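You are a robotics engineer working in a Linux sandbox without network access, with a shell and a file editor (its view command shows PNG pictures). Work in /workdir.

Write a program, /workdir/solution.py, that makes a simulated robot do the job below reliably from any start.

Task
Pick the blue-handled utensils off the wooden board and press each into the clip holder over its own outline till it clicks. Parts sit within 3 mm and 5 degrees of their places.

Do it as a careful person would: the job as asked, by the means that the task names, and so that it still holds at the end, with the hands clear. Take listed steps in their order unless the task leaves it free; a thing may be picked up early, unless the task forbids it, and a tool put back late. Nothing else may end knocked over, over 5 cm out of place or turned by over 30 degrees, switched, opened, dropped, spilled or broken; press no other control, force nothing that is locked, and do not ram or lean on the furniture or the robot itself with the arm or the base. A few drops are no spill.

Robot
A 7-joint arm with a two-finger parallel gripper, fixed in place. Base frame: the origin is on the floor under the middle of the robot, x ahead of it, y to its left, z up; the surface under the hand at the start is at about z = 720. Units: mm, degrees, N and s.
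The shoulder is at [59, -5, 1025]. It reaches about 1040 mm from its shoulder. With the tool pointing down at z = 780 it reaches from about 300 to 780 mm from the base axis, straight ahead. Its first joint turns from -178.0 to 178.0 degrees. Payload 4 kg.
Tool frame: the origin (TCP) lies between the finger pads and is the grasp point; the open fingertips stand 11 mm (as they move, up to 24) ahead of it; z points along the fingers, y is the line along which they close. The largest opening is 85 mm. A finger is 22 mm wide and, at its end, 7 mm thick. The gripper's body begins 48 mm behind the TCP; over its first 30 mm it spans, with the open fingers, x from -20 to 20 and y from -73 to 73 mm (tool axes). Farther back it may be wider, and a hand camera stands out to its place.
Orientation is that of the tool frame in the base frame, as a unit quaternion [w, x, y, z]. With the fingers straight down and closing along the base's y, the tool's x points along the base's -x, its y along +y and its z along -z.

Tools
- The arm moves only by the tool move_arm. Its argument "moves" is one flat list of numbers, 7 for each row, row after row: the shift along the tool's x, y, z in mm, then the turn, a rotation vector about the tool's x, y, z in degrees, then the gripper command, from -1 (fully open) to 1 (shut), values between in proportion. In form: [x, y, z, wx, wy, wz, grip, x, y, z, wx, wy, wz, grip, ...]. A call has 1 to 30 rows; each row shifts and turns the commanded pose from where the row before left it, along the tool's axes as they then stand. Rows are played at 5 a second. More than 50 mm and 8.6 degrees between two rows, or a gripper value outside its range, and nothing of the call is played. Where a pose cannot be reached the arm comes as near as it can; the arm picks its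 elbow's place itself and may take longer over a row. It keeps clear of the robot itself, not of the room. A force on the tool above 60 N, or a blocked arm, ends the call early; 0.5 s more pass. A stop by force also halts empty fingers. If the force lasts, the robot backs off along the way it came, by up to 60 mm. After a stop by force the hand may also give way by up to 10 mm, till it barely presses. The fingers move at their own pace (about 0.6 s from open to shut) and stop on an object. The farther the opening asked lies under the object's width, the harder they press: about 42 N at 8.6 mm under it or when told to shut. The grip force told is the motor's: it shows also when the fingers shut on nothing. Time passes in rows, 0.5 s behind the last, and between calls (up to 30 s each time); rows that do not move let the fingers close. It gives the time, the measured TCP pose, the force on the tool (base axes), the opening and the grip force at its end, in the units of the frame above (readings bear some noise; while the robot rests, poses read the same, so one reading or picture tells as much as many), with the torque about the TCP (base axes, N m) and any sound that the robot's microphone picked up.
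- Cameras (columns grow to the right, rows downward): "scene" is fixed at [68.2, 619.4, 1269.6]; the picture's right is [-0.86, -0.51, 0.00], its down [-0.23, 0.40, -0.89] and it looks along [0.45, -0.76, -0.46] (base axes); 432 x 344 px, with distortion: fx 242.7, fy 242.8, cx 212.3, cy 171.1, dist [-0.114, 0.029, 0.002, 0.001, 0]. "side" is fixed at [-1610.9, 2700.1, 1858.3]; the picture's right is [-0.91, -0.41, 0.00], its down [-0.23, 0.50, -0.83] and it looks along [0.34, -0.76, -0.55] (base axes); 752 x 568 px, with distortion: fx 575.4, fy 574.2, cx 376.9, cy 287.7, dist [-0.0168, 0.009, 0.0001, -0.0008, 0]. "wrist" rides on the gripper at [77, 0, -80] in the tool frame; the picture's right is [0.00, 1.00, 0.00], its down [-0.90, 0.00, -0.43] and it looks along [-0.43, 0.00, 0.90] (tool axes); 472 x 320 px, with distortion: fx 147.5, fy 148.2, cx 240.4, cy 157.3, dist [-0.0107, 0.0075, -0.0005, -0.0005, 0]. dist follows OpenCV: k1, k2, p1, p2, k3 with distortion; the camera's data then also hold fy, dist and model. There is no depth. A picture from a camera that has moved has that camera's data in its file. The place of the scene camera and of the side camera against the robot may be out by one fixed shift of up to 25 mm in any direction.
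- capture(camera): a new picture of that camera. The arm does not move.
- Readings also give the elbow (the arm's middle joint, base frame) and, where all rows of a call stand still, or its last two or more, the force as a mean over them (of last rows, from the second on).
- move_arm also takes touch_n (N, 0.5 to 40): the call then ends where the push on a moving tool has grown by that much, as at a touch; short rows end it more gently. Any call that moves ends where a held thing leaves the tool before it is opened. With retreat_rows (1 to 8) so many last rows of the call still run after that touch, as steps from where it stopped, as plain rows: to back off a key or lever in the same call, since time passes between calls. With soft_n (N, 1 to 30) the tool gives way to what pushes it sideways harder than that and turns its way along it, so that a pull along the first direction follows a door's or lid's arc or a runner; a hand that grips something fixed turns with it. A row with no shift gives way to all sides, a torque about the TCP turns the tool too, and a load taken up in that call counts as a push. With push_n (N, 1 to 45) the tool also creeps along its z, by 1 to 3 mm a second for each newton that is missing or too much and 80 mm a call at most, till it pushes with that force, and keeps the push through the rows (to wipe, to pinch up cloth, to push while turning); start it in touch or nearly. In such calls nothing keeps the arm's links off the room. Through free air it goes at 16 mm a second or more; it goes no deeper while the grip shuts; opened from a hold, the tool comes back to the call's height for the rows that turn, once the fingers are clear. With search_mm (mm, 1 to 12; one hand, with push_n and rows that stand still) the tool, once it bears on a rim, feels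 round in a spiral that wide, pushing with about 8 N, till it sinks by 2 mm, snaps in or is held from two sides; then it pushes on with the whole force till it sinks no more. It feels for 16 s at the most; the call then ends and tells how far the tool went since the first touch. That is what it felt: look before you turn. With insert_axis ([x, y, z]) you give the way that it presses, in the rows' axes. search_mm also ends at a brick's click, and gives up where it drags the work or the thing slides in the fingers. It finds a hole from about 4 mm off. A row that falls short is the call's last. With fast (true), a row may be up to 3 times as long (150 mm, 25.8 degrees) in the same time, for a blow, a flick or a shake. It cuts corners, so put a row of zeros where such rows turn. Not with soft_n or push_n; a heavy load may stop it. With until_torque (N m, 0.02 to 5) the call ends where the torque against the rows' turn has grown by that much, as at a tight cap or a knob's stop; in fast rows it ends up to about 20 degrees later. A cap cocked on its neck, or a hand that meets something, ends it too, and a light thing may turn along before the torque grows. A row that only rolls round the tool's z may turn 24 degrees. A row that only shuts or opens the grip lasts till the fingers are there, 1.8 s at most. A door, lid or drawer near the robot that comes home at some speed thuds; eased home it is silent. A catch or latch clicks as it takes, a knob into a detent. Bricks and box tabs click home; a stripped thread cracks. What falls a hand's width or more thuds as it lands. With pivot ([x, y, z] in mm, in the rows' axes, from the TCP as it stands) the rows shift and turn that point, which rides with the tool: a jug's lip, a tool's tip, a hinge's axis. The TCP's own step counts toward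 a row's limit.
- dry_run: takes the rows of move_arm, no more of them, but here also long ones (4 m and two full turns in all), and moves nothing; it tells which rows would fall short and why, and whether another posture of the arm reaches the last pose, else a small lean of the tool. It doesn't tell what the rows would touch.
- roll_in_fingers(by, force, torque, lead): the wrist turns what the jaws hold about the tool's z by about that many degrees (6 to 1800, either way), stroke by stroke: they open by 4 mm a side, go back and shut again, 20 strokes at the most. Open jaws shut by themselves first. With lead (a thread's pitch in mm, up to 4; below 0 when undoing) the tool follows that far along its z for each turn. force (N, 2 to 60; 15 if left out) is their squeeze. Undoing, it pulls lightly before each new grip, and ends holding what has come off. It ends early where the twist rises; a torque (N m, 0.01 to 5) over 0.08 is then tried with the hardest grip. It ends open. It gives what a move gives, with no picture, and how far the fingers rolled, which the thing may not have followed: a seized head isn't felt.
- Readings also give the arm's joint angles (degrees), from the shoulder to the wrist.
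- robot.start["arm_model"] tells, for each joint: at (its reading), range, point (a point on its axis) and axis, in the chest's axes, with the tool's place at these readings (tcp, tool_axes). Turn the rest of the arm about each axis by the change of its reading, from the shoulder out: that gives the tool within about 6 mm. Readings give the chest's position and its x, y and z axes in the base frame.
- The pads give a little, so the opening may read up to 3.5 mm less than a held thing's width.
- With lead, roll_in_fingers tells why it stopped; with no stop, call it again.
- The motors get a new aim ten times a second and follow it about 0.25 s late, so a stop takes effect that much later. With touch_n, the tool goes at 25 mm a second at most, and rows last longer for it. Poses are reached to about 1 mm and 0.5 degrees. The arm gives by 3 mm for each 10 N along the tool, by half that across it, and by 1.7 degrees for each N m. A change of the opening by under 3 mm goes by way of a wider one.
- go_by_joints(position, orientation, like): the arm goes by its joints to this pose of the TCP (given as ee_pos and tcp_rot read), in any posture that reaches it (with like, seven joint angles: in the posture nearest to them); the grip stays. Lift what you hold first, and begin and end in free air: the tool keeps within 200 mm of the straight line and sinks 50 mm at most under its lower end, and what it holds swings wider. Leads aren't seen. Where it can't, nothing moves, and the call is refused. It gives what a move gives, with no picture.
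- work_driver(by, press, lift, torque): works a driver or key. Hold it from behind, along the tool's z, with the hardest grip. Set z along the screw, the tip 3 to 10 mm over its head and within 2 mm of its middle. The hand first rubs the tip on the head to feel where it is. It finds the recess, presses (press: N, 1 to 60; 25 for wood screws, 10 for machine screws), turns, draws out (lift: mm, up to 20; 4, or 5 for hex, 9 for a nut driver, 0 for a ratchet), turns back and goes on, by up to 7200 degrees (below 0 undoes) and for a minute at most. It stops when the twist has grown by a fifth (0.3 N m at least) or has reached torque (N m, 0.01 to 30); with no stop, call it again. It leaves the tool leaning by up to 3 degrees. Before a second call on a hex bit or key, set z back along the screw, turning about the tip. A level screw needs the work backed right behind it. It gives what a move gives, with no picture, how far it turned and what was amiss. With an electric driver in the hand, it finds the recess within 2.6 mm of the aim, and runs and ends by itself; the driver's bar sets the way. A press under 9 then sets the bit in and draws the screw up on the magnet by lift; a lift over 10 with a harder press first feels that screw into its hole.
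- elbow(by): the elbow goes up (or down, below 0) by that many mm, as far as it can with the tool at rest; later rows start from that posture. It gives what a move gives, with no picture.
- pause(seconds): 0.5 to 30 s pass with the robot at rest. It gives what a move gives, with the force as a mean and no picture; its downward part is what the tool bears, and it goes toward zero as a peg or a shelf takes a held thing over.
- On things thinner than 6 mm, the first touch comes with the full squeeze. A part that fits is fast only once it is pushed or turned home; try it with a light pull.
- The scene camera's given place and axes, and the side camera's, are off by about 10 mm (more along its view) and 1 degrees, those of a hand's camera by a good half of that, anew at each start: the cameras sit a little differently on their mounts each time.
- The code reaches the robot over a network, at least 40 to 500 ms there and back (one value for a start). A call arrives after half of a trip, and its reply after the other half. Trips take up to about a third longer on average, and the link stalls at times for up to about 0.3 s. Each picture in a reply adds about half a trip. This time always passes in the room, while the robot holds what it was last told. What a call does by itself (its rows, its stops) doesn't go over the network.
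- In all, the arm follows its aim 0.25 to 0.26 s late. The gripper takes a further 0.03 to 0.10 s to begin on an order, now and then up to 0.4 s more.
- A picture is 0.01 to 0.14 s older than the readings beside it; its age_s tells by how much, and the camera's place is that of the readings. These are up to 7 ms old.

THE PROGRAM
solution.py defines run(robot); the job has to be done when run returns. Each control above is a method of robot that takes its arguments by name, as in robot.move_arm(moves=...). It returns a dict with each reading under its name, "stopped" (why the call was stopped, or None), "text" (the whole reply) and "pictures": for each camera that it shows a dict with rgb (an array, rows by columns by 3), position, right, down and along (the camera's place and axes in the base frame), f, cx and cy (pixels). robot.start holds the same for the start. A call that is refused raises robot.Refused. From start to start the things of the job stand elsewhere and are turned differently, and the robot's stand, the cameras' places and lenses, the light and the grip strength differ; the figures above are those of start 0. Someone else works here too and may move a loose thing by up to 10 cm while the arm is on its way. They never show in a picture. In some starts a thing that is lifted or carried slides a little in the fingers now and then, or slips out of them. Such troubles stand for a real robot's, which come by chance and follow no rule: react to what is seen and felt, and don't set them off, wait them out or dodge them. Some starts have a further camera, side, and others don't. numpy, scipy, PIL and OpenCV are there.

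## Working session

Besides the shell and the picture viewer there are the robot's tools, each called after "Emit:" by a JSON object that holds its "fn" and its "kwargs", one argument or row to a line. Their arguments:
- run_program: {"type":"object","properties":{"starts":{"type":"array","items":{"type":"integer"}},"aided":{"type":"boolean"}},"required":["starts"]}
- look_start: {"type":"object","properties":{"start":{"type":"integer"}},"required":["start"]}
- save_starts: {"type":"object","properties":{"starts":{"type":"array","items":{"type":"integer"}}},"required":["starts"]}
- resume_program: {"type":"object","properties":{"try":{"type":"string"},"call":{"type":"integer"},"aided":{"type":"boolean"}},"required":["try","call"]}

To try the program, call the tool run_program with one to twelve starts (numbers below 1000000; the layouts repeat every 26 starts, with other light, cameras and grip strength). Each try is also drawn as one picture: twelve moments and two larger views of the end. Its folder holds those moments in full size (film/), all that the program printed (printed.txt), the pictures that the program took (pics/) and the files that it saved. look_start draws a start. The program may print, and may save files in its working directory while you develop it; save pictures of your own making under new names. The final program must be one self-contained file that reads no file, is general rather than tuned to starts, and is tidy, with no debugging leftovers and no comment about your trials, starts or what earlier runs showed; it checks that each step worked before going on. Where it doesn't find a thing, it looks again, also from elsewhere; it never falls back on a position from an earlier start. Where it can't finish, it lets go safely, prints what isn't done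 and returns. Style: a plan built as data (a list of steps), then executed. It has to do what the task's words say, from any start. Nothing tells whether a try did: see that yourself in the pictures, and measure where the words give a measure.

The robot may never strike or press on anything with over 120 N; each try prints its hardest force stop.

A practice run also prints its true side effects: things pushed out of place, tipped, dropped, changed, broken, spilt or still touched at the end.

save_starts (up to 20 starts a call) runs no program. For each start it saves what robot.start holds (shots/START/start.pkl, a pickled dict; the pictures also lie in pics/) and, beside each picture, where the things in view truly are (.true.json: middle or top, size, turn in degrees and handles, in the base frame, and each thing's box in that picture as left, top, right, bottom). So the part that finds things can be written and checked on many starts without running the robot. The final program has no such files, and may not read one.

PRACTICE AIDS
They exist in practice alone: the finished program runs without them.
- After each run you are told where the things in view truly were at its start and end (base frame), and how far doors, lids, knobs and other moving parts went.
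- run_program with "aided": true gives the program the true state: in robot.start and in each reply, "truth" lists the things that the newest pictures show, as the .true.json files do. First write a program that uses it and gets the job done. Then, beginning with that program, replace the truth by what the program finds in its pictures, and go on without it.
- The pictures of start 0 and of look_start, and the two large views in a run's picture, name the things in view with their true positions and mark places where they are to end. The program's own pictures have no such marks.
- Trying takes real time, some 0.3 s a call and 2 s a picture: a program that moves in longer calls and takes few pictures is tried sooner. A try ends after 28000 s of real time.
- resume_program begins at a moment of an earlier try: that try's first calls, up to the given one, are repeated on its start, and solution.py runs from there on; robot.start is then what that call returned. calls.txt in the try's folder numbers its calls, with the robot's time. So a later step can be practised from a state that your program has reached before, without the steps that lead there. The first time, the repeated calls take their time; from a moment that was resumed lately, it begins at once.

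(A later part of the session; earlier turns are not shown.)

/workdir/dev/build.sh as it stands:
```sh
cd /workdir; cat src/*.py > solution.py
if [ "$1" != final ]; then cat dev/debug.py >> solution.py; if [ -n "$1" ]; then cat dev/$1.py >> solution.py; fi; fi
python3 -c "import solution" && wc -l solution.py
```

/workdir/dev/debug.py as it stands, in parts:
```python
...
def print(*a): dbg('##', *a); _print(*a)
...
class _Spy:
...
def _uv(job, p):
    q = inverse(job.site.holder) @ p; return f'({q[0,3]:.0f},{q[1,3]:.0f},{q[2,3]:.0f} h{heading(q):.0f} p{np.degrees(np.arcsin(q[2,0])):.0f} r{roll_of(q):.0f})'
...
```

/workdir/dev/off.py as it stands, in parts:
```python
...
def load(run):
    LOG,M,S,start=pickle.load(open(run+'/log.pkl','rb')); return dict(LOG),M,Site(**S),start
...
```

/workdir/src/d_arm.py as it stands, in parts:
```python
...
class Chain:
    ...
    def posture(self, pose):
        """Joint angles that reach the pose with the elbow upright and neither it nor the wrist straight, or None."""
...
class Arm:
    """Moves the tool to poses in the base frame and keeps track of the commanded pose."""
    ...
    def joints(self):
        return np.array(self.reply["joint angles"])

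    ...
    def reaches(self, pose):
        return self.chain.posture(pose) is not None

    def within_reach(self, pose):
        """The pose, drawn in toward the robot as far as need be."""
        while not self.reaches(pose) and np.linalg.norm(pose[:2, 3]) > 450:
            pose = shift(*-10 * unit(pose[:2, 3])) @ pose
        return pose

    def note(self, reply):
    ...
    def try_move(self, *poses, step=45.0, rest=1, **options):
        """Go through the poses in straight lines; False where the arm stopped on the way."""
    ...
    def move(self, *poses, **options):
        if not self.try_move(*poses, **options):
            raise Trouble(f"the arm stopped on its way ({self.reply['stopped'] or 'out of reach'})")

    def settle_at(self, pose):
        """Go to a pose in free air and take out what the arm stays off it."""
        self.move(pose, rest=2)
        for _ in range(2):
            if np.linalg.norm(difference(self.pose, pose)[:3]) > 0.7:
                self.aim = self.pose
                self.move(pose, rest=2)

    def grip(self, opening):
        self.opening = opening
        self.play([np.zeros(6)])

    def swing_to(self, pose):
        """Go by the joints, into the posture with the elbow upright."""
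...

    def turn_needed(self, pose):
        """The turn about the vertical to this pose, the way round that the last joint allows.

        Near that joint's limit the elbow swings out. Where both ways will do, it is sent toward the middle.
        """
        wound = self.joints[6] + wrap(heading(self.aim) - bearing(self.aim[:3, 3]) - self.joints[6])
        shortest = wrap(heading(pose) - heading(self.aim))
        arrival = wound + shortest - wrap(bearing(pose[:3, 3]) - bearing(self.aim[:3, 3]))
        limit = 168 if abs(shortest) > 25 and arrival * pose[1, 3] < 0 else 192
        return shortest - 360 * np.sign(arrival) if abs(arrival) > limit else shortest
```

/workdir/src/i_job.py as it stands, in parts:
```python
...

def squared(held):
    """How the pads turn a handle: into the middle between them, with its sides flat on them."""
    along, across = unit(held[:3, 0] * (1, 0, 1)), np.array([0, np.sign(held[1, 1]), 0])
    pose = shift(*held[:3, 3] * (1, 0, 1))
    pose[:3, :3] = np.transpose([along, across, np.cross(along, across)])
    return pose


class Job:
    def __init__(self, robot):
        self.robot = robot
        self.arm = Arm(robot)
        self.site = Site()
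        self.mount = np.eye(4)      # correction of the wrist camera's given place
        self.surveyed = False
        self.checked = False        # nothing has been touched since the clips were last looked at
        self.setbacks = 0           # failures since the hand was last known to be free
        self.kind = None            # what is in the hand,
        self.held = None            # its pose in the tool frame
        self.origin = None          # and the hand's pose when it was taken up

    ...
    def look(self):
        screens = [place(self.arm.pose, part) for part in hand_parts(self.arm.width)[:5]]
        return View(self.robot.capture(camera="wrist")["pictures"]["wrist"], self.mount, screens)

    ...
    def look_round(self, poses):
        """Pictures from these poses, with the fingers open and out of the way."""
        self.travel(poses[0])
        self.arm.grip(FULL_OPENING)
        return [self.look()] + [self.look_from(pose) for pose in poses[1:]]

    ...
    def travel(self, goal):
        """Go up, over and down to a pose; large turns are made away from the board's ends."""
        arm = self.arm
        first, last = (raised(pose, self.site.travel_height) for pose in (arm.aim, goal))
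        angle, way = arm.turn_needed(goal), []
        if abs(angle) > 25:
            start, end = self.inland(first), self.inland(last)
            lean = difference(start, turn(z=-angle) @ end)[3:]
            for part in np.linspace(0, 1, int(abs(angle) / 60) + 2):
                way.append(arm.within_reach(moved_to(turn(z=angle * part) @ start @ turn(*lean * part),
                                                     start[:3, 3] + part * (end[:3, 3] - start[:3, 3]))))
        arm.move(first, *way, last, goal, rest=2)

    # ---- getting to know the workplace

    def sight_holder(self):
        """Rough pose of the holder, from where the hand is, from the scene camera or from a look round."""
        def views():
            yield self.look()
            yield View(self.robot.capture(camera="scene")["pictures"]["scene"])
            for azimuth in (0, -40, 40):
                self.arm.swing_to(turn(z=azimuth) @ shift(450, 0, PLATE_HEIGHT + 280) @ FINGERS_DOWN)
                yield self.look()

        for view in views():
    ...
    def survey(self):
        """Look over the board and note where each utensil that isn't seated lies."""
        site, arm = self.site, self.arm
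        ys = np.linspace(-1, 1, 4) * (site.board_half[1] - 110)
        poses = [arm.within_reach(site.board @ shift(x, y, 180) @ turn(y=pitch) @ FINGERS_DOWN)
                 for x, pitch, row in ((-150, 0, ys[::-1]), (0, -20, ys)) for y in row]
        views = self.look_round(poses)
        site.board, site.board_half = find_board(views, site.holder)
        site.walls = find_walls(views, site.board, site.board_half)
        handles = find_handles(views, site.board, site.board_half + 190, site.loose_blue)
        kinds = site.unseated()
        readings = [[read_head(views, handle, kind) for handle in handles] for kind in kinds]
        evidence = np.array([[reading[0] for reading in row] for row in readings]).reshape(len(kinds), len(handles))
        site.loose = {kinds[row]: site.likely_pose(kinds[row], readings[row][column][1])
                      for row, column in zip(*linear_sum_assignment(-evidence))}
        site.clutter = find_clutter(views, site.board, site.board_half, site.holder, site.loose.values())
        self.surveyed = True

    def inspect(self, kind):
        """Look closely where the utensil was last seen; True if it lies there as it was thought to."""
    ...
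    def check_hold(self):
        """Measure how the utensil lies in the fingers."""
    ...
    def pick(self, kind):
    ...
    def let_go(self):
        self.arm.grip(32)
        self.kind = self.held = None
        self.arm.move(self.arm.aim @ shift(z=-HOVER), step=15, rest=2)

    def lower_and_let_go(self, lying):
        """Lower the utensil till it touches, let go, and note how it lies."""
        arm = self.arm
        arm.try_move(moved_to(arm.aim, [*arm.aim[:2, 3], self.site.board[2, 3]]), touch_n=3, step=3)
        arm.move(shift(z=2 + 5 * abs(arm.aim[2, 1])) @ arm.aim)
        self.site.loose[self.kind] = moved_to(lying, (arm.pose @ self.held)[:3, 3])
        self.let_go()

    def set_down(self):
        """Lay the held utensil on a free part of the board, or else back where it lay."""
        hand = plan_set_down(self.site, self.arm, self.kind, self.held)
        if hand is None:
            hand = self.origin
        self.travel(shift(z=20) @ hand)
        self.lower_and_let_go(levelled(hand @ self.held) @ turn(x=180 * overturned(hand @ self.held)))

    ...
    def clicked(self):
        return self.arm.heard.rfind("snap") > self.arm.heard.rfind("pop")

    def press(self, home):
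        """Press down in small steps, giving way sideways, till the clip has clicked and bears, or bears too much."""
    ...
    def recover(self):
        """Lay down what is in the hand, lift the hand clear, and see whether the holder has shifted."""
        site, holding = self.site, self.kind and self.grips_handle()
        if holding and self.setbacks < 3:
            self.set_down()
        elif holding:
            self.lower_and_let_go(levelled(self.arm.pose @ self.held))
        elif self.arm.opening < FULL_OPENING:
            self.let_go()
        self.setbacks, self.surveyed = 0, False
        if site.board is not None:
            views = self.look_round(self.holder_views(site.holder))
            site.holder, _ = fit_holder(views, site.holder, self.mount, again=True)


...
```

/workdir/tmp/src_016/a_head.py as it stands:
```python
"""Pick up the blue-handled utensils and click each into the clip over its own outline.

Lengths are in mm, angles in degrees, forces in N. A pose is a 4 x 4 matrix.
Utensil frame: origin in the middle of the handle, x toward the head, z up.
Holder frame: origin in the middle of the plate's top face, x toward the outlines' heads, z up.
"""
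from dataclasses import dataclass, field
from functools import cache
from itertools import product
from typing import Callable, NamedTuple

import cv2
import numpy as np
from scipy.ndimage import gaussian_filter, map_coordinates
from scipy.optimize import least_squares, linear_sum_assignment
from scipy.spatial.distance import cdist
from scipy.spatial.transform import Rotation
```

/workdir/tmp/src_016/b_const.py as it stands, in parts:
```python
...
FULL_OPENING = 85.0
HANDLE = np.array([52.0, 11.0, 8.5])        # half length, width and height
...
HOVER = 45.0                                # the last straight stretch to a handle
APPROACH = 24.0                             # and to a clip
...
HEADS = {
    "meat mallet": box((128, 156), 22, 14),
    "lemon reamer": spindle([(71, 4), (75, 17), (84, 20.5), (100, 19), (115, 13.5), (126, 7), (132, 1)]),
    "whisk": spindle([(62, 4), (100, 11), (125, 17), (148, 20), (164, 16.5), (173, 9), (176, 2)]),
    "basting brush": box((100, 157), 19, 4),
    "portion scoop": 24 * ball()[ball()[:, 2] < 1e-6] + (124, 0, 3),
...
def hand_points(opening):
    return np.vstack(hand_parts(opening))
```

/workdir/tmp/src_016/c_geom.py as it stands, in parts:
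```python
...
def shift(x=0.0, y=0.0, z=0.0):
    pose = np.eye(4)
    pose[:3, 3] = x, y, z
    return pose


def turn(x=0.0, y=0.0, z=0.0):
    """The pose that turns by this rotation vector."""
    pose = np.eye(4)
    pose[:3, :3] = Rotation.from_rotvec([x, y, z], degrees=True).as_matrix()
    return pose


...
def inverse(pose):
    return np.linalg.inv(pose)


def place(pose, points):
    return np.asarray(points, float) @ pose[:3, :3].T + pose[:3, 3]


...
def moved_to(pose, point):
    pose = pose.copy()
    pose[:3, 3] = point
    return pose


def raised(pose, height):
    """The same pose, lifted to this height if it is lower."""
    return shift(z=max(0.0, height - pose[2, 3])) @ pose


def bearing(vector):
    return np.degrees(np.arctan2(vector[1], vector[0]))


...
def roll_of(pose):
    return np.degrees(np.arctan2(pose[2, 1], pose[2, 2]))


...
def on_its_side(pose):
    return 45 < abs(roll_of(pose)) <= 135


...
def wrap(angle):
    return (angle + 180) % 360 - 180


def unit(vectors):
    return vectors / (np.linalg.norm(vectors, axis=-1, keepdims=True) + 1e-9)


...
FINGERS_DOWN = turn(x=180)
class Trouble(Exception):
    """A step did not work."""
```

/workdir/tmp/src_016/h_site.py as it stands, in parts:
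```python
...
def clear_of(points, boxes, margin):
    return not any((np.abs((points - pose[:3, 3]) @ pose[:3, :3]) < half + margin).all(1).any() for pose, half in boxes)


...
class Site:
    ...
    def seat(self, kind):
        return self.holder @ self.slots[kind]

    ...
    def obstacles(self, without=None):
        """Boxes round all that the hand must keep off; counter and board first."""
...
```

```bash
cd /workdir; python3 - <<'E'
def sub(fn,a,b):
    s=open(fn).read(); assert s.count(a)==1,(fn,a,s.count(a)); open(fn,'w').write(s.replace(a,b))
f='src/d_arm.py'
sub(f,'''        """The pose, drawn in toward the robot as far as need be."""
        while not self.reaches(pose) and np.linalg.norm(pose[:2, 3]) > 450:
            pose = shift(*-10 * unit(pose[:2, 3])) @ pose
        return pose
''','''        """The pose, shifted toward the robot or away from it as far as need be."""
        for distance in sorted(range(-400, 201, 10), key=abs):
            near = shift(*distance * unit(pose[:2, 3])) @ pose
            if self.reaches(near):
                return near
        raise Trouble("a pose is out of reach")

    def twisted(self):
        """Whether the elbow has strayed to a side or is folded up, or the wrist is bent backward."""
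        return abs(self.joints[2]) > 20 or self.joints[3] > 138 or self.joints[5] < 10
''')
sub(f,'''    def turn_needed(self, pose):''','''    def turn_needed(self, pose, middle):''')
sub(f,'''        limit = 168 if abs(shortest) > 25 and arrival * pose[1, 3] < 0 else 192
''','''        outward = arrival * wrap(bearing(middle) - bearing(pose[:3, 3])) > 0
        limit = 168 if outward and abs(shortest) > 25 else 192
''')
f='src/i_job.py'
sub(f,'''arm.turn_needed(goal), []''','''arm.turn_needed(goal, self.site.board[:3, 3]), []''')
sub(f,'''int(abs(angle) / 60) + 2''','''int(abs(angle) / 32) + 2''')
sub(f,'''        arm.move(first, *way, last, goal, rest=2)
''','''        arm.move(first, *way, last, goal, rest=2)

    def untwist(self):
        """Bring a twisted arm into its upright posture, high over the holder."""
        arm = self.arm
        if arm.twisted():
            above = arm.within_reach(self.site.holder @ shift(-40, 0, 280) @ FINGERS_DOWN)
            try:
                self.travel(above)
            except Trouble:
                arm.try_move(raised(arm.aim, above[2, 3]))
            arm.swing_to(above)
''')
sub(f,'''        ys = np.linspace(-1, 1, 4) * (site.board_half[1] - 110)
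        poses = [arm.within_reach(site.board @ shift(x, y, 180) @ turn(y=pitch) @ FINGERS_DOWN)
                 for x, pitch, row in ((-150, 0, ys[::-1]), (0, -20, ys)) for y in row]
        views = self.look_round(poses)
''','''        sweep = next(self.sweeps)
        ys = np.linspace(-1, 1, sweep.stops) * (site.board_half[1] - sweep.inset)
        poses = [arm.within_reach(site.board @ shift(x, y, sweep.height) @ turn(y=pitch) @ FINGERS_DOWN)
                 for (x, pitch), row in zip(sweep.lanes, (ys[::-1], ys)) for y in row]
        views = self.look_round([pose for pose in poses
                                 if clear_of(place(pose, hand_points(FULL_OPENING)), site.obstacles(), 15)])
''')
sub(f,'''site.board_half + 190, site.loose_blue)''','''site.board_half + sweep.margin, site.loose_blue)''')
sub(f,'''

def squared(held):''','''

class Sweep(NamedTuple):
    """A way to look over the board."""
    lanes: tuple        # two pairs of x and the hand's pitch
    stops: int          # pictures in each lane
    inset: float        # from the board's ends
    height: float
    margin: float       # of counter round the board that is searched too


SWEEPS = [Sweep(((-150, 0), (0, -20)), 4, 110, 180, 190), Sweep(((-230, 0), (-40, -12)), 5, 45, 160, 260)]


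def squared(held):''')
sub(f,'''        self.surveyed = False
        self.checked = False ''','''        self.sweeps = cycle(SWEEPS)
        self.surveyed = False
        self.checked = False ''')
sub(f,'''        self.checked = False
        if not self.surveyed:''','''        self.checked = False
        self.untwist()
        if not self.surveyed:''')
sub(f,'''        if holding and self.setbacks < 3:
            self.set_down()
''','''        if holding and self.setbacks < 4:
            if self.setbacks > 1:
                self.untwist()
            self.set_down()
''')
sub(f,'''        elif self.arm.opening < FULL_OPENING:
            self.let_go()
        self.setbacks, self.surveyed = 0, False
        if site.board is not None:
''','''        elif self.kind or self.arm.opening < FULL_OPENING:
            self.let_go()
        self.setbacks, self.surveyed = 0, False
        if site.board is not None:
            self.untwist()
''')
sub(f,'''        self.arm.move(self.arm.aim @ shift(z=-HOVER), step=15, rest=2)''','''        self.arm.try_move(self.arm.aim @ shift(z=-HOVER), step=15, rest=2)''')
sub('src/a_head.py','import product','import cycle, product')
E
sh dev/build.sh; awk 'length>120{print FILENAME": "FNR}' src/*.py; grep -n "def recover" -A22 src/i_job.py
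```

```text
1369 solution.py
325:    def recover(self):
326-        """Lay down what is in the hand, lift the hand clear, and see whether the holder has shifted."""
327-        site, holding = self.site, self.kind and self.grips_handle()
328-        if holding and self.setbacks < 4:
329-            if self.setbacks > 1:
330-                self.untwist()
331-            self.set_down()
332-        elif holding:
333-            self.lower_and_let_go(levelled(self.arm.pose @ self.held))
334-        elif self.kind or self.arm.opening < FULL_OPENING:
335-            self.let_go()
336-        self.setbacks, self.surveyed = 0, False
337-        if site.board is not None:
338-            self.untwist()
339-            views = self.look_round(self.holder_views(site.holder))
340-            site.holder, _ = fit_holder(views, site.holder, self.mount, again=True)
341-
342-
343-# ---------------------------------------------------------------- the plan
344-
345-@dataclass
346-class Step:
347-    name: str
```

Emit:
{"fn": "resume_program", "kwargs": {
  "try": "017_start54",
  "call": 237
}}

```text
start 54: the program ran to its end; ended at 1206 s after 476 calls; force stops 0; side effects: none; picture: runs/020_start54/film.png
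truly, at the start (base frame, mm): blue-handled portion scoop middle [615.0, 278.0, 741.0], turned -87.0 degrees; blue-handled basting brush middle [620.0, 354.0, 740.0], turned 88.0 degrees; blue-handled whisk middle [631.0, 202.0, 747.0], turned 93.0 degrees; blue-handled lemon reamer middle [594.0, -442.0, 737.0], turned 93.0 degrees; blue-handled meat mallet middle [625.0, -313.0, 744.0], turned 92.0 degrees
truly, at the end (base frame, mm): blue-handled portion scoop middle [612.0, 15.0, 758.0], turned -90.0 degrees; blue-handled basting brush middle [616.0, -45.0, 764.0], turned -90.0 degrees; blue-handled whisk middle [626.0, -105.0, 764.0], turned -90.0 degrees; blue-handled lemon reamer middle [604.0, -165.0, 764.0], turned -90.0 degrees; blue-handled meat mallet middle [616.0, -225.0, 764.0], turned -90.0 degrees; utensil clip holder middle [624.0, -105.0, 750.0], turned -90.0 degrees; long wooden board middle [660.0, -15.0, 726.0], turned -90.0 degrees; dessert fork middle [802.0, -60.0, 742.0], turned 93.0 degrees; soup spoon middle [795.0, -310.0, 738.0], turned 84.0 degrees; red-handled portion scoop middle [795.0, 260.0, 741.0], turned 4.0 degrees
seat the lemon reamer: it could not be taken up so that it fits its clip
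seat the meat mallet: the arm stopped on its way (stopped in row 8: the held thing left the tool; the commanded pose is now the measured one)
seat the lemon reamer: the arm stopped on its way (stopped in row 14: the held thing left the tool; the commanded pose is now the measured one)
All five utensils sit in their clips.
```

```bash
cd /workdir; grep -v "sits\|stop: None  \[" runs/020_start54/dbg.txt | cut -c1-170
```

```text
[14] holder [ 624.4 -105.5  739.4] 0.1 mount [-4.7  0.6  7.5 -0.5 -0.1 -0.3] board (35,85,-7 h-0 p0 r0) [173.2 405. ] 7s
premarked {'whisk', 'portion scoop', 'basting brush'}
[38] survey {'mallet': '(51,-206,4 h-178 p1 r-0)', 'reamer': '(15,-350,-2 h-176 p6 r-90)'} walls ['(35,-383,-19 h-90 p0 r0)'] board (36,89,-7 h-0 p0 r0) [173.2 407.2] 9s
[44] inspect lemon reamer True (15,-350,-3 h-171 p4 r-90) 3s
   grasp [16.  -6.7 16.1 24.   0.   0. ] 29 2s
[53] held [ -20.2    1.3  -18.5 -113.9   -1.1   -2.8] share 0.61 w 17.1
   [56] stop: stopped in row 9: the force on the tool changed by as much a  [646.8 144.2 760.8] F [-0.2 -0.3  0.3] M [0.02, 0.0, 0.0] w 16.8 
[59] set down (23,221,62 h2 p1 r-140) 0s
[64] inspect lemon reamer True (4,272,10 h2 p4 r-90) 1s
   grasp [ 16.    6.7  16.3 -24.   -0.    0. ] 36 0s
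[71] held [-19.9   0.5 -19.8 -65.9  -2.9  -4.4] share 0.65 w 17.0
   [73] stop: stopped in row 7: the force on the tool changed by as much a  [646.5 164.5 766. ] F [0.5 0.4 0.3] M [-0.01, -0.03, 0.0] w 16.9 
[76] set down (25,241,66 h4 p1 r-140) 0s
[81] inspect lemon reamer True (3,289,9 h6 p4 r-90) 2s
   grasp [ 16.    6.7  16.2 -24.   -0.    0. ] 36 0s
[90] held [-14.4   0.3 -15.2 -65.4  -4.   -2.7] share 0.77 w 22.8
   [92] stop: stopped in row 7: the force on the tool changed by as much a  [642.6 186.  762.3] F [-0.5 -0.1 -1.1] M [-0.01, 0.03, 0.0] w 22.6 
[95] set down (20,262,63 h3 p-0 r-140) 0s
[100] inspect lemon reamer True (-0,317,9 h4 p4 r90) 2s
   grasp [16.  -6.7 16.3 24.  -0.   0. ] 36 0s
[108] held [-21.7   0.5 -16.7  66.2  -2.8   1.8] share 0.62 w 16.9
   [110] stop: stopped in row 7: the force on the tool changed by as much a  [649.3 187.1 762.6] F [ 0.3 -0.2 -2. ] M [0.01, 0.04, -0.04] w 16.9 
[113] set down (27,321,63 h-2 p1 r140) 0s
[118] inspect lemon reamer True (6,284,9 h-3 p4 r90) 2s
   grasp [16.  -6.7 16.1 24.   0.   0. ] 36 0s
[126] held [-13.1  -0.2 -13.7  65.6  -3.5   3.8] share 0.47 w 22.8
   [128] stop: stopped in row 7: the force on the tool changed by as much a  [640.6 183.9 762.4] F [ 1.1 -0.4 -0.8] M [0.02, -0.03, -0.01] w 22.8 
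[131] set down (19,318,62 h-4 p-0 r140) 0s
[136] inspect lemon reamer True (-3,279,8 h-2 p5 r0) 2s
   grasp [ 0.   0.  16.5 -0.   0.   0. ] 36 0s
[144] held [ -1.8   0.  -17.9   0.   -5.2  -0. ] share 0.97 w 21.9
[146] held [ -1.7   0.  -17.8   0.   -5.3  -0. ] share 0.94 w 21.9
[161] held [ -1.6   0.  -18.1   0.   -4.4  -0. ] share 0.93 w 21.9
[175] held [ -1.4   0.  -17.9   0.   -3.4  -0. ] share 0.95 w 21.9
[175] pressed False [   0.4    1.5   23.9 -179.9    0.1    1.1] F [ 0.1 -0.  -1.7]
[175] turn over False (-57,-59,66 h-0 p-4 r-180) 0s
   [177] stop: stopped in row 8: the force on the tool changed by as much a  [567.9 138.9 765.2] F [-0.3  0.  -0.8] M [-0.03, 0.0, 0.02] w 21.9 
[180] set down (-57,244,73 h90 p-0 r180) 0s
## seat the lemon reamer: it could not be taken up so that it fits its clip
[195] holder again [ 624.1 -105.3  739.4] -0.0 mount [-4.7  0.6  7.5 -0.5 -0.1 -0.3]
[216] survey {'mallet': '(53,-205,4 h-178 p2 r-0)', 'reamer': '(-57,242,7 h90 p5 r-180)'} walls ['(36,-378,-19 h-90 p0 r0)', '(36,686,-19 h90 p0 r0)'] board (36,90,-7 h0 
[222] inspect meat mallet True (51,-206,4 h-178 p1 r-0) 1s
   grasp [ 0.  -0.  16.5 -0.  -0.   0. ] 36 0s
[231] held [ -1.3   0.  -16.2   0.   -0.8  -0. ] share 0.86 w 21.8
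   [232] stop: stopped in row 8: the held thing left the tool; the commande  [ 623.5 -249.9  839.3] F [0.9 0.1 0.3] M [0.01, -0.01, -0.01] w 0.0 
## seat the meat mallet: the arm stopped on its way (stopped in row 8: the held thing left the tool; the commanded pose is now the measured one)
[247] holder again [ 624.1 -105.5  739.4] -0.0 mount [-4.7  0.6  7.5 -0.5 -0.1 -0.3]
[264] survey {'mallet': '(45,-201,4 h-179 p1 r-0)', 'reamer': '(-56,242,7 h90 p6 r180)'} walls ['(36,-382,-19 h-90 p0 r0)', '(36,684,-19 h90 p0 r0)'] board (36,89,-7 h-0 
[270] inspect meat mallet True (44,-201,5 h-179 p1 r-0) 1s
   grasp [ 0.  -0.  16.5 -0.  -0.  -0. ] 36 0s
[278] held [ -0.4   0.  -19.    0.   -1.3  -0. ] share 0.92 w 21.9
[281] held [ -0.8   0.  -19.5   0.    1.7   0. ] share 0.99 w 21.9
   [288] stop: None snap [ 565.1 -225.   783.6] F [2.1 0.9 1.7] M [0.05, 0.19, 0.0] w 21.9 
[290] pressed True [ 0.8  1.5  0.2 -0.1 -0.3 -0.2] F [1.4 1.1 8.4]
[319] survey {'reamer': '(-57,243,7 h90 p5 r180)'} walls ['(36,-377,-19 h-90 p0 r0)', '(36,686,-19 h90 p0 r0)'] board (36,90,-7 h-0 p0 r0) [174. 408.] 10s
[324] inspect lemon reamer True (-57,243,7 h90 p4 r-180) 1s
   grasp [-43.7   0.    9.8  -0.  -44.   -0. ] 36 0s
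   [328] stop: stopped in row 13: the force on the tool changed by as much   [566.8  93.  756.3] F [-1.2 -0.4  1. ] M [-0.01, 0.03, 0.04] w 36.2 
[331] held [  23.2    0.   -37.1 -171.3   -0.    55.4] share 1.0 w 22.0
   [332] stop: stopped in row 14: the held thing left the tool; the command thud [649.4 130.4 924.7] F [ 0.  -0.4  0.4] M [-0.01, -0.02, 0.0] w 0.0 
## seat the lemon reamer: the arm stopped on its way (stopped in row 14: the held thing left the tool; the commanded pose is now the measured one)
[347] holder again [ 624.1 -105.5  739.4] 0.0 mount [-4.7  0.6  7.5 -0.5 -0.1 -0.3]
[364] survey {'reamer': '(-17,227,6 h118 p5 r0)'} walls ['(36,-383,-19 h-90 p0 r0)', '(36,684,-19 h90 p0 r0)'] board (36,90,-7 h0 p0 r0) [174. 408.] 8s
[369] inspect lemon reamer True (-18,228,7 h118 p5 r0) 1s
   grasp [ 0.   0.  16.5 -0.   0.   0. ] 36 0s
[378] held [ -0.1   0.  -17.3   0.   -5.1  -0. ] share 0.79 w 21.8
[380] held [ -0.4   0.  -16.6   0.   -0.2  -0. ] share 1.0 w 21.8
[396] held [  0.1   0.  -15.7   0.    0.8   0. ] share 1.03 w 21.8
[410] held [ -0.    0.  -15.3   0.    1.6   0. ] share 1.03 w 21.8
[410] pressed False [  0.6  -1.7  25.9 179.9  -0.   -1.5] F [ 0.4 -0.1 -1.9]
[410] turn over False (-60,-62,66 h-0 p1 r180) 0s
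   [412] stop: stopped in row 7: the force on the tool changed by as much a  [567.2 134.9 763.7] F [-1.   0.1 -1. ] M [-0.04, -0.01, 0.02] w 21.8 
[415] set down (-57,238,72 h90 p5 r180) 0s
[420] inspect lemon reamer True (-58,241,7 h90 p4 r-180) 1s
   grasp [-43.7   0.    9.8  -0.  -44.   -0. ] 36 0s
[429] held [  23.7    0.   -37.4 -170.8   -0.    56.9] share 0.99 w 22.1
   [432] stop: stopped in row 12: the force on the tool changed by as much   [637.  143.6 886.7] F [ 0.2  0.  -1. ] M [-0.08, -0.08, 0.0] w 22.1 
   [434] stop: stopped in row 10: the force on the tool changed by as much   [553.8 227.7 762.5] F [-0.1  0.   0.7] M [-0.07, -0.06, 0.04] w 22.1 
[437] turn over True (-71,333,70 h135 p0 r180) 1s
[442] inspect lemon reamer False (-48,313,7 h-45 p4 r0) 1s
[447] inspect lemon reamer True (-48,312,8 h-45 p5 r-0) 1s
   grasp [ 0.  -0.  16.5 -0.  -0.   0. ] 36 0s
[455] held [ -1.1   0.  -17.3   0.   -4.4  -0. ] share 1.0 w 21.9
[457] held [ -0.8   0.  -17.2   0.   -4.4  -0. ] share 0.99 w 21.9
   [466] stop: None snap [ 565.9 -165.   780.7] F [-3.   1.7  5.8] M [0.02, 0.19, -0.04] w 21.9 
[467] pressed True [-0.4  1.1 -0.3  0.   0.3  0.1] F [-4.8  1.7  9.2]
## All five utensils sit in their clips.
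calls 476 time 1206.0 cpu 100 max J3 63.4 elbow-wall 236
```

```bash
cd /workdir; python3 - <<'E'
exec(open('dev/off.py').read())
L,M,site,start=load('runs/020_start54')
site.loose={}; site.seated={'whisk','portion scoop','basting brush'}
site.clutter=site.clutter[::3]
import base64,zlib
open('dev/site54.txt','w').write(base64.b64encode(zlib.compress(pickle.dumps((vars(site),M)))).decode())
print(os.path.getsize('dev/site54.txt'))
E
cat > dev/e6_body.py <<'E'
import base64,zlib
def run(robot):
    spy=_Spy(robot); job=Job(spy); S,job.mount=pickle.loads(zlib.decompress(base64.b64decode(BLOB))); site=job.site=Site(**S); arm=job.arm
    kind='lemon reamer'; arm.opening=32
    site.loose[kind]=site.holder@shift(4,272,10)@turn(x=-90)
    global best_grasp
    for groll,lean,mode in VARIANTS:
        best_grasp=lambda u:(groll*np.sign(roll_of(u)),0,16)
        job.inspect(kind)
        if not on_its_side(site.loose[kind]):
            job.pick(kind); w=arm.width; s=1; l=62
        else:
            s=-np.sign(roll_of(site.loose[kind])); job.pick(kind); w=arm.width; l=lean
        held=job.held; rel=np.degrees(np.arctan2(held[2,1],-held[2,2]))
        U=site.holder@shift(-20,300,HANDLE[2]+5-7)@turn(y=-3)
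        hand=U@turn(x=s*l)@inverse(moved_to(FINGERS_DOWN,held[:3,3]))
        job.travel(shift(z=20)@hand)
        arm.try_move(shift(z=-40)@arm.aim,touch_n=3,step=3); z0=arm.pose[2,3]-hand[2,3]
        site.loose[kind]=U; job.kind=None
        if mode==0:
            arm.move(shift(z=2+5*abs(arm.aim[2,1]))@arm.aim); arm.grip(32)
        else:
            arm.move(shift(z=1)@arm.aim)
            arm.opening=w+8
            arm.move(arm.aim@shift(y=4*np.sign(arm.aim[2,1])),rest=2)
        arm.move(arm.aim@shift(z=-20),step=(15,4)[mode],rest=0); arm.move(arm.aim@shift(z=-25),step=15,rest=2)
        job.inspect(kind); t=_T['blue-handled '+kind]
        _print((groll,l,mode),'w',w,'rel',round(rel),'z0',round(z0,1),'->',_uv(job,site.loose[kind]),{k:v for k,v in t.items() if k in('centre','yaw','tilt','size','upside_down')})
E
mk(){ (echo; echo "BLOB='$(cat dev/site54.txt)'"; echo "VARIANTS=$1"; cat dev/e6_body.py) > dev/e6.py; sh dev/build.sh e6; }; mk "[(0,55,1)]*8"
```

```text
2632
1400 solution.py
```

Emit:
{"fn": "resume_program", "kwargs": {
  "try": "020_start54",
  "call": 296,
  "aided": true
}}

```text
start 54: the program crashed; ended at 581 s after 50 calls; force stops 0; side effects: none; picture: runs/021_start54/film.png
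truly, at the start (base frame, mm): blue-handled portion scoop middle [615.0, 278.0, 741.0], turned -87.0 degrees; blue-handled basting brush middle [620.0, 354.0, 740.0], turned 88.0 degrees; blue-handled whisk middle [631.0, 202.0, 747.0], turned 93.0 degrees; blue-handled lemon reamer middle [594.0, -442.0, 737.0], turned 93.0 degrees; blue-handled meat mallet middle [625.0, -313.0, 744.0], turned 92.0 degrees
truly, at the end (base frame, mm): blue-handled portion scoop middle [612.0, 15.0, 758.0], turned -90.0 degrees; blue-handled basting brush middle [617.0, -45.0, 764.0], turned -90.0 degrees; blue-handled whisk middle [626.0, -105.0, 764.0], turned -90.0 degrees; blue-handled lemon reamer middle [620.0, 242.0, 749.0], turned 119.0 degrees; blue-handled meat mallet middle [625.0, -313.0, 744.0], turned 92.0 degrees; red-handled portion scoop middle [795.0, 260.0, 741.0], turned 4.0 degrees; long wooden board middle [660.0, -15.0, 726.0], turned -90.0 degrees; utensil clip holder middle [625.0, -105.0, 750.0], turned -90.0 degrees; rinse nozzle middle [625.0, 459.0, 735.0], turned 0.0 degrees; rinse nozzle middle [579.0, 459.0, 735.0], turned 0.0 degrees; brass thumb nut middle [715.0, 450.0, 729.0], turned 0.0 degrees; small end plug middle [533.0, 459.0, 735.0], turned 0.0 degrees; rinse nozzle block middle [579.0, 485.0, 726.0], turned -90.0 degrees; rinse nozzle middle [625.0, 511.0, 735.0], turned 0.0 degrees; small end plug middle [579.0, 511.0, 735.0], turned 0.0 degrees; rinse nozzle middle [533.0, 511.0, 735.0], turned 0.0 degrees
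(0, 62, 1) w 22.9 rel 0 z0 7.7 -> (-20,352,8 h7 p4 r-0) {'centre': [643.0, 252.0, 749.0], 'size': [42.0, 184.0, 42.0], 'yaw': 97.0, 'tilt': 175}
Traceback (most recent call last):
  File "solution.py", line 1389, in run
    job.travel(shift(z=20)@hand)
    ~~~~~~~~~~^^^^^^^^^^^^^^^^^^
  File "solution.py", line 995, in travel
    arm.move(first, *way, last, goal, rest=2)
    ~~~~~~~~^^^^^^^^^^^^^^^^^^^^^^^^^^^^^^^^^
  File "solution.py", line 315, in move
    raise Trouble(f"the arm stopped on its way ({self.reply['stopped'] or 'out of reach'})")
<run_path>.Trouble: the arm stopped on its way (stopped in row 13: the held thing left the tool; the commanded pose is now the measured one)
```

```bash
cd /workdir; cat > dev/mksite.py <<'E'
exec(open('dev/off.py').read())
L,M,site,start=load(sys.argv[1])
site.loose={}; site.seated=set(HEADS)
site.clutter=site.clutter[::3]
import base64,zlib
open('dev/site.txt','w').write(base64.b64encode(zlib.compress(pickle.dumps((vars(site),M)))).decode())
E
python3 dev/mksite.py runs/017_start52; grep "sits\|inspect" runs/017_start52/dbg.txt | head -12
cat > dev/e6_body.py <<'E'
import base64,zlib
def run(robot):
    spy=_Spy(robot); job=Job(spy); S,job.mount=pickle.loads(zlib.decompress(base64.b64decode(BLOB))); site=job.site=Site(**S); arm=job.arm
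    kind=KIND; site.seated-={kind,'meat mallet'}
    site.loose[kind]=site.holder@WHERE
    global best_grasp
    todo=list(VARIANTS)
    for _ in range(3*len(todo)):
        if not todo: break
        groll,lean,mode=todo[0]
        best_grasp=lambda u:(groll*np.sign(roll_of(u))*on_its_side(u),0,16)
        job.inspect(kind); side=on_its_side(site.loose[kind]); t0=_T['blue-handled '+kind].get('tilt',0)
        s=-np.sign(roll_of(site.loose[kind])) if side else 1
        job.pick(kind); w=arm.width; l=lean if side else 60; t1=_T['blue-handled '+kind].get('tilt',0)
        if side: todo.pop(0)
        else: mode=1
        held=job.held; rel=np.degrees(np.arctan2(held[2,1],-held[2,2]))
        U=site.holder@shift(-20,300,HANDLE[2]+5-7)@turn(y=-3)
        hand=U@turn(x=s*l)@inverse(moved_to(FINGERS_DOWN,held[:3,3]))
        job.travel(shift(z=20)@hand)
        arm.try_move(shift(z=-40)@arm.aim,touch_n=3,step=3); z0=arm.pose[2,3]-hand[2,3]
        site.loose[kind]=U; job.kind=None
        if mode==0:
            arm.move(shift(z=2+5*abs(arm.aim[2,1]))@arm.aim); arm.grip(32)
        else:
            arm.move(shift(z=1)@arm.aim)
            arm.opening=w+8
            arm.move(arm.aim@shift(y=4*np.sign(arm.aim[2,1])),rest=2)
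        arm.move(arm.aim@shift(z=-20),step=(15,4)[mode],rest=0); arm.move(arm.aim@shift(z=-25),step=15,rest=2)
        job.inspect(kind); t=_T['blue-handled '+kind]
        _print((groll,s*l,mode),'side',side,'tilt',t0,t1,'w',w,'rel',round(rel),'z0',round(z0,1),'->',_uv(job,site.loose[kind]),t.get('tilt',0))
E
cat > dev/mk6.sh <<'E'
cd /workdir; (echo; echo "BLOB='$(cat dev/site.txt)'"; echo "$1"; cat dev/${2:-e6}_body.py) > dev/e6.py; sh dev/build.sh e6
E
sh dev/mk6.sh "KIND='lemon reamer'; WHERE=shift(-55,-284,7); VARIANTS=[(0,55,1),(24,40,0),(24,55,1),(0,55,0)]"
```

```text
[36] inspect whisk True (160,213,3 h-3 p-1 r-0) 2s
[58] sits whisk True
[64] inspect basting brush True (45,457,3 h178 p-1 r-0) 2s
[86] sits basting brush True
[91] inspect portion scoop True (-56,381,6 h3 p3 r-0) 1s
[114] sits portion scoop True
[119] inspect lemon reamer True (-55,-285,6 h3 p5 r-0) 2s
[137] sits lemon reamer True
[142] inspect meat mallet True (50,-206,4 h-178 p1 r-0) 1s
[166] sits meat mallet True
[171] sits basting brush True
[171] sits lemon reamer True
1403 solution.py
```

Emit:
{"fn": "resume_program", "kwargs": {
  "try": "017_start52",
  "call": 114,
  "aided": true
}}

```text
start 52: the program crashed; ended at 341 s after 107 calls; force stops 0; side effects: blue reamer is still touched; picture: runs/022_start52/film.png
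truly, at the start (base frame, mm): blue-handled portion scoop middle [615.0, 328.0, 741.0], turned -87.0 degrees; blue-handled basting brush middle [620.0, 404.0, 740.0], turned 88.0 degrees; blue-handled whisk middle [846.0, 154.0, 741.0], turned -93.0 degrees; blue-handled lemon reamer middle [609.0, -338.0, 749.0], turned -87.0 degrees; blue-handled meat mallet middle [625.0, -263.0, 744.0], turned 92.0 degrees; utensil clip holder middle [625.0, -55.0, 750.0], turned -90.0 degrees; soup spoon middle [795.0, -260.0, 738.0], turned 84.0 degrees; long wooden board middle [660.0, 35.0, 726.0], turned -90.0 degrees
truly, at the end (base frame, mm): blue-handled portion scoop middle [615.0, 328.0, 741.0], turned -87.0 degrees; blue-handled basting brush middle [630.0, 417.0, 740.0], turned 90.0 degrees; blue-handled whisk middle [627.0, -55.0, 764.0], turned -90.0 degrees; blue-handled lemon reamer middle [646.0, 249.0, 828.0], turned 98.0 degrees; blue-handled meat mallet middle [625.0, -263.0, 744.0], turned 92.0 degrees; red-handled portion scoop middle [795.0, 310.0, 741.0], turned 4.0 degrees; long wooden board middle [660.0, 35.0, 726.0], turned -90.0 degrees; rinse nozzle middle [625.0, 509.0, 735.0], turned 0.0 degrees; rinse nozzle middle [579.0, 509.0, 735.0], turned 0.0 degrees; brass thumb nut middle [715.0, 500.0, 729.0], turned 0.0 degrees; small end plug middle [533.0, 509.0, 735.0], turned 0.0 degrees; rinse nozzle block middle [579.0, 535.0, 726.0], turned -90.0 degrees; rinse nozzle middle [625.0, 561.0, 735.0], turned 0.0 degrees; small end plug middle [579.0, 561.0, 735.0], turned 0.0 degrees; rinse nozzle middle [533.0, 561.0, 735.0], turned 0.0 degrees; utensil clip holder middle [625.0, -55.0, 750.0], turned -90.0 degrees
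(0, 60, 1) side False tilt 5 5 w 22.0 rel 0 z0 4.8 -> (-18,327,6 h3 p3 r0) 45
(0, 60, 1) side False tilt 45 44 w 23.2 rel 0 z0 6.3 -> (-18,307,7 h-4 p5 r0) 10
(0, 60, 1) side False tilt 10 10 w 22.9 rel 0 z0 4.3 -> (-15,335,9 h1 p5 r90) 90
Traceback (most recent call last):
  File "solution.py", line 1392, in run
    job.travel(shift(z=20)@hand)
    ~~~~~~~~~~^^^^^^^^^^^^^^^^^^
  File "solution.py", line 995, in travel
    arm.move(first, *way, last, goal, rest=2)
    ~~~~~~~~^^^^^^^^^^^^^^^^^^^^^^^^^^^^^^^^^
  File "solution.py", line 315, in move
    raise Trouble(f"the arm stopped on its way ({self.reply['stopped'] or 'out of reach'})")
<run_path>.Trouble: the arm stopped on its way (out of reach)
```

```bash
cd /workdir; cat > dev/e7_body.py <<'E'
import base64,zlib
def run(robot):
    spy=_Spy(robot); job=Job(spy); S,job.mount=pickle.loads(zlib.decompress(base64.b64decode(BLOB))); site=job.site=Site(**S); arm=job.arm
    kind=KIND; site.seated=set()
    arm.swing_to(site.holder@shift(-40,0,280)@FINGERS_DOWN)
    site.loose[kind]=site.holder@WHERE
    global best_grasp
    tr=lambda:_T['blue-handled '+kind].get('tilt',0)
    def lay(roll):
        U=site.holder@shift(-20,290,HANDLE[2]+5-7)@turn(y=-3)
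        job.travel(shift(z=20)@U@turn(x=roll)@inverse(moved_to(FINGERS_DOWN,job.held[:3,3]))); job.lower_and_let_go(U)
    job.pick(kind); lay(0)
    for roll in ROLLS:
        best_grasp=lambda u:(roll,0,1)
        job.inspect(kind); t0=tr()
        job.pick(kind); w=arm.width
        job.held=squared(job.held); seat=site.seat(kind)
        job.travel(shift(z=APPROACH)@seat@inverse(job.held)); job.check_hold(); t1=tr()
        home=seat@inverse(job.held); arm.settle_at(shift(z=APPROACH)@home); job.press(home); job.look()
        _print('roll',roll,'tilt before',t0,'w',w,'over clip',t1,'pressed',tr(),'click',job.clicked(),'dz',round(arm.pose[2,3]-home[2,3],1),'F',arm.force,'w',arm.width)
        arm.move(shift(z=30)@arm.aim,step=5); job.look(); _print('   lifted',arm.heard.split(),tr(),arm.width,arm.force)
        lay(roll)
E
sh dev/mk6.sh "KIND='lemon reamer'; WHERE=shift(-55,-284,7); ROLLS=[44,32,20,12,8]" e7
```

```text
1394 solution.py
```

Emit:
{"fn": "resume_program", "kwargs": {
  "try": "017_start52",
  "call": 1,
  "aided": true
}}

```text
start 52: the program crashed; ended at 63 s after 35 calls; force stops 0; side effects: none; picture: runs/023_start52/film.png
truly, at the start (base frame, mm): blue-handled portion scoop middle [615.0, 328.0, 741.0], turned -87.0 degrees; blue-handled basting brush middle [620.0, 404.0, 740.0], turned 88.0 degrees; blue-handled whisk middle [846.0, 154.0, 741.0], turned -93.0 degrees; blue-handled lemon reamer middle [609.0, -338.0, 749.0], turned -87.0 degrees; blue-handled meat mallet middle [625.0, -263.0, 744.0], turned 92.0 degrees; utensil clip holder middle [625.0, -55.0, 750.0], turned -90.0 degrees; soup spoon middle [795.0, -260.0, 738.0], turned 84.0 degrees; long wooden board middle [660.0, 35.0, 726.0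], turned -90.0 degrees
truly, at the end (base frame, mm): blue-handled portion scoop middle [615.0, 328.0, 741.0], turned -87.0 degrees; blue-handled basting brush middle [620.0, 404.0, 740.0], turned 88.0 degrees; blue-handled whisk middle [846.0, 154.0, 741.0], turned -93.0 degrees; blue-handled lemon reamer middle [645.0, 241.0, 749.0], turned -98.0 degrees; blue-handled meat mallet middle [625.0, -263.0, 744.0], turned 92.0 degrees; long wooden board middle [660.0, 35.0, 726.0], turned -90.0 degrees; red-handled portion scoop middle [795.0, 310.0, 741.0], turned 4.0 degrees; utensil clip holder middle [625.0, -55.0, 750.0], turned -90.0 degrees; rinse nozzle middle [625.0, 509.0, 735.0], turned 0.0 degrees; rinse nozzle middle [579.0, 509.0, 735.0], turned 0.0 degrees; dessert fork middle [802.0, -10.0, 742.0], turned 93.0 degrees; small end plug middle [533.0, 509.0, 735.0], turned 0.0 degrees; brass thumb nut middle [715.0, 500.0, 729.0], turned 0.0 degrees; rinse nozzle block middle [579.0, 535.0, 726.0], turned -90.0 degrees; rinse nozzle middle [625.0, 561.0, 735.0], turned 0.0 degrees; small end plug middle [579.0, 561.0, 735.0], turned 0.0 degrees
Traceback (most recent call last):
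  File "solution.py", line 1388, in run
    job.pick(kind); w=arm.width
    ~~~~~~~~^^^^^^
  File "solution.py", line 1120, in pick
    arm.move(shift(z=25) @ arm.aim, step=15, rest=2)
    ~~~~~~~~^^^^^^^^^^^^^^^^^^^^^^^^^^^^^^^^^^^^^^^^
  File "solution.py", line 315, in move
    raise Trouble(f"the arm stopped on its way ({self.reply['stopped'] or 'out of reach'})")
<run_path>.Trouble: the arm stopped on its way (stopped in row 3: the held thing left the tool; the commanded pose is now the measured one)
```

```bash
cd /workdir; cat > dev/e7_body.py <<'E'
import base64,zlib
def run(robot):
    spy=_Spy(robot); job=Job(spy); S,job.mount=pickle.loads(zlib.decompress(base64.b64decode(BLOB))); site=job.site=Site(**S); arm=job.arm
    site.seated=set()
    arm.swing_to(site.holder@shift(-40,0,280)@FINGERS_DOWN)
    kind=KIND; site.loose[kind]=site.holder@WHERE
    tr=lambda:_T['blue-handled '+kind].get('tilt',0)
    job.pick(kind)
    for roll in ROLLS:
        seat=site.seat(kind)@turn(x=roll)
        job.travel(shift(z=APPROACH)@seat@inverse(job.held)); job.check_hold(); t1=tr(); w=arm.width
        home=seat@inverse(job.held); arm.settle_at(shift(z=APPROACH)@home); job.press(home); job.look()
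        _print('roll',roll,'w',w,'over clip',t1,'pressed',tr(),'click',job.clicked(),'dz',round(arm.pose[2,3]-home[2,3],1),'F',arm.force,'M',np.round(arm.reply['moment'],2).tolist(),'w',arm.width)
        if job.clicked():
            job.let_go(); job.look(); _print(arm.heard,tr()); break
        arm.try_move(shift(z=30)@arm.aim,step=5)
E
sh dev/mk6.sh "KIND='lemon reamer'; WHERE=shift(-55,-284,7); ROLLS=[45,-35,25,-20,15,-12,9,-6,3]" e7
```

```text
1388 solution.py
```

Emit:
{"fn": "resume_program", "kwargs": {
  "try": "017_start52",
  "call": 1,
  "aided": true
}}

```text
start 52: the program ran to its end; ended at 178 s after 131 calls; force stops 0; side effects: none; picture: runs/024_start52/film.png
truly, at the start (base frame, mm): blue-handled portion scoop middle [615.0, 328.0, 741.0], turned -87.0 degrees; blue-handled basting brush middle [620.0, 404.0, 740.0], turned 88.0 degrees; blue-handled whisk middle [846.0, 154.0, 741.0], turned -93.0 degrees; blue-handled lemon reamer middle [609.0, -338.0, 749.0], turned -87.0 degrees; blue-handled meat mallet middle [625.0, -263.0, 744.0], turned 92.0 degrees; utensil clip holder middle [625.0, -55.0, 750.0], turned -90.0 degrees; soup spoon middle [795.0, -260.0, 738.0], turned 84.0 degrees; long wooden board middle [660.0, 35.0, 726.0], turned -90.0 degrees
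truly, at the end (base frame, mm): blue-handled portion scoop middle [615.0, 328.0, 741.0], turned -87.0 degrees; blue-handled basting brush middle [620.0, 404.0, 740.0], turned 88.0 degrees; blue-handled whisk middle [846.0, 154.0, 741.0], turned -93.0 degrees; blue-handled lemon reamer middle [605.0, -115.0, 764.0], turned -90.0 degrees; blue-handled meat mallet middle [625.0, -263.0, 744.0], turned 92.0 degrees; utensil clip holder middle [625.0, -55.0, 750.0], turned -90.0 degrees; long wooden board middle [660.0, 35.0, 726.0], turned -90.0 degrees; dessert fork middle [802.0, -10.0, 742.0], turned 93.0 degrees; soup spoon middle [795.0, -260.0, 738.0], turned 84.0 degrees
roll 45 w 21.9 over clip 45 pressed 46 click False dz 8.6 F [-2.3  1.1  2.7] M [-0.02, 0.0, 0.03] w 21.9
roll -35 w 21.9 over clip 35 pressed 34 click False dz 3.6 F [-2.1  0.7 19.1] M [-0.1, -0.05, -0.02] w 21.9
roll 25 w 21.9 over clip 26 pressed 24 click False dz 1.2 F [-3.4  0.6 18.1] M [0.09, 0.22, -0.07] w 21.9
roll -20 w 21.9 over clip 21 pressed 19 click False dz 0.2 F [-2.8  0.1 18.1] M [-0.08, 0.09, 0.09] w 21.9
roll 15 w 21.9 over clip 16 pressed 13 click False dz -0.4 F [-2.5  2.2 19.9] M [-0.01, 0.0, -0.03] w 21.9
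roll -12 w 21.9 over clip 14 pressed 10 click False dz 0.2 F [-2.6  0.7 18.9] M [0.1, -0.15, 0.04] w 21.9
roll 9 w 21.9 over clip 11 pressed 7 click False dz -0.4 F [-3.   1.4 19. ] M [-0.06, -0.1, 0.03] w 21.9
roll -6 w 21.9 over clip 7 pressed 5 click True dz 0.3 F [-3.9  0.9 17.6] M [0.14, -0.11, -0.01] w 21.9
         snap   0
```

```bash
cd /workdir; cat > dev/e8_body.py <<'E'
import base64,zlib
def run(robot):
    spy=_Spy(robot); job=Job(spy); S,job.mount=pickle.loads(zlib.decompress(base64.b64decode(BLOB))); site=job.site=Site(**S); arm=job.arm
    site.seated=set()
    arm.swing_to(site.holder@shift(-40,0,280)@FINGERS_DOWN)
    global best_grasp
    best_grasp=lambda u:(0,0,0)
    for kind,where,spot in KINDS:
      site.loose[kind]=site.holder@where
      tr=lambda:_T['blue-handled '+kind].get('tilt',0)
      try:
        for target in TARGETS:
            job.pick(kind); t=tr(); w=arm.width; r=np.degrees(np.arccos(min(1,np.cos(np.radians(t))/np.cos(np.radians(4.5)))))
            U=site.holder@shift(*spot,HANDLE[2]+5-7)@turn(y=-3)
            job.travel(shift(z=20)@U@turn(x=target-r)@inverse(moved_to(FINGERS_DOWN,job.held[:3,3]))); job.look(); t1=tr(); job.lower_and_let_go(U)
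            job.inspect(kind)
            _print(kind[-6:],'gripped',t,'w',w,'| laid at',t1,'rests at',tr(),_uv(job,site.loose[kind]))
      except Trouble as e: _print(e); job.let_go()
E
sh dev/mk6.sh "KINDS=[('whisk',shift(160,213,3),(-50,285)),('lemon reamer',shift(-55,-284,7),(-50,215))]; TARGETS=[0,12,22,33,45,56,68,80]" e8
```

```text
1390 solution.py
```

Emit:
{"fn": "resume_program", "kwargs": {
  "try": "017_start52",
  "call": 1,
  "aided": true
}}

```text
start 52: the program ran to its end; ended at 234 s after 153 calls; force stops 0; side effects: none; picture: runs/025_start52/film.png
truly, at the start (base frame, mm): blue-handled portion scoop middle [615.0, 328.0, 741.0], turned -87.0 degrees; blue-handled basting brush middle [620.0, 404.0, 740.0], turned 88.0 degrees; blue-handled whisk middle [846.0, 154.0, 741.0], turned -93.0 degrees; blue-handled lemon reamer middle [609.0, -338.0, 749.0], turned -87.0 degrees; blue-handled meat mallet middle [625.0, -263.0, 744.0], turned 92.0 degrees; utensil clip holder middle [625.0, -55.0, 750.0], turned -90.0 degrees; soup spoon middle [795.0, -260.0, 738.0], turned 84.0 degrees; long wooden board middle [660.0, 35.0, 726.0], turned -90.0 degrees
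truly, at the end (base frame, mm): blue-handled portion scoop middle [615.0, 328.0, 741.0], turned -87.0 degrees; blue-handled basting brush middle [620.0, 404.0, 740.0], turned 88.0 degrees; blue-handled whisk middle [636.0, 247.0, 747.0], turned -87.0 degrees; blue-handled lemon reamer middle [604.0, -339.0, 749.0], turned -88.0 degrees; blue-handled meat mallet middle [625.0, -263.0, 744.0], turned 92.0 degrees; soup spoon middle [795.0, -260.0, 738.0], turned 84.0 degrees; utensil clip holder middle [625.0, -55.0, 750.0], turned -90.0 degrees; long wooden board middle [660.0, 35.0, 726.0], turned -90.0 degrees; dessert fork middle [802.0, -10.0, 742.0], turned 93.0 degrees
whisk gripped 0 w 21.9 | laid at 1 rests at 4 (-50,285,6 h-0 p3 r0)
whisk gripped 4 w 21.7 | laid at 12 rests at 4 (-49,285,5 h0 p3 r0)
whisk gripped 4 w 21.7 | laid at 23 rests at 4 (-48,293,5 h2 p3 r-0)
whisk gripped 4 w 21.8 | laid at 33 rests at 4 (-47,286,5 h-2 p3 r0)
whisk gripped 4 w 22.3 | laid at 46 rests at 4 (-48,295,5 h3 p3 r-0)
the arm stopped on its way (stopped in row 9: the held thing left the tool; the commanded pose is now the measured one)
the handle is not between the fingers
```

```bash
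cd /workdir; python3 - <<'E'
exec(open('dev/off.py').read())
class R: pass
L,M,site,start=load('runs/017_start52'); r=R(); r.start=start; arm=Arm(r)
for l in (-60,-55,-40,40,55,60):
    for z in (0,100):
        h=site.holder@shift(-20,300,6.5+z)@turn(y=-3)@turn(x=l)@shift(16,0,17)@FINGERS_DOWN
        print(l,z,arm.chain.posture(h))
E
tail -5 runs/022_start52/calls.txt; ls runs/022_start52/film
```

```text
-60 0 None
-60 100 None
-55 0 None
-55 100 None
-40 0 [ 39.6  80.    0.   28.9  31.6  96.3 -44.2]
-40 100 [ 39.6  72.8   0.   26.9  32.5 104.1 -39.3]
40 0 [  3.5  58.3   0.   84.3 -57.8  49.   41.7]
40 100 [  3.5  48.3   0.   83.3 -50.9  55.5  30.4]
55 0 [ -2.5  65.6   0.   82.  -69.1  61.3  56. ]
55 100 [ -2.5  54.6   0.   83.7 -64.8  64.9  46.5]
60 0 [ -4.1  68.5   0.   80.4 -71.6  65.9  59.1]
60 100 [ -4.1  57.3   0.   83.2 -68.2  68.7  50.5]
217 335.7 s move_arm
218 336.7 s move_arm
219 338.1 s move_arm
220 338.2 s capture
221 341.1 s move_arm
00_0s.png
01_23s.png
02_39s.png
03_80s.png
04_99s.png
05_122s.png
06_144s.png
07_170s.png
08_204s.png
09_256s.png
10_303s.png
11_341s.png
```

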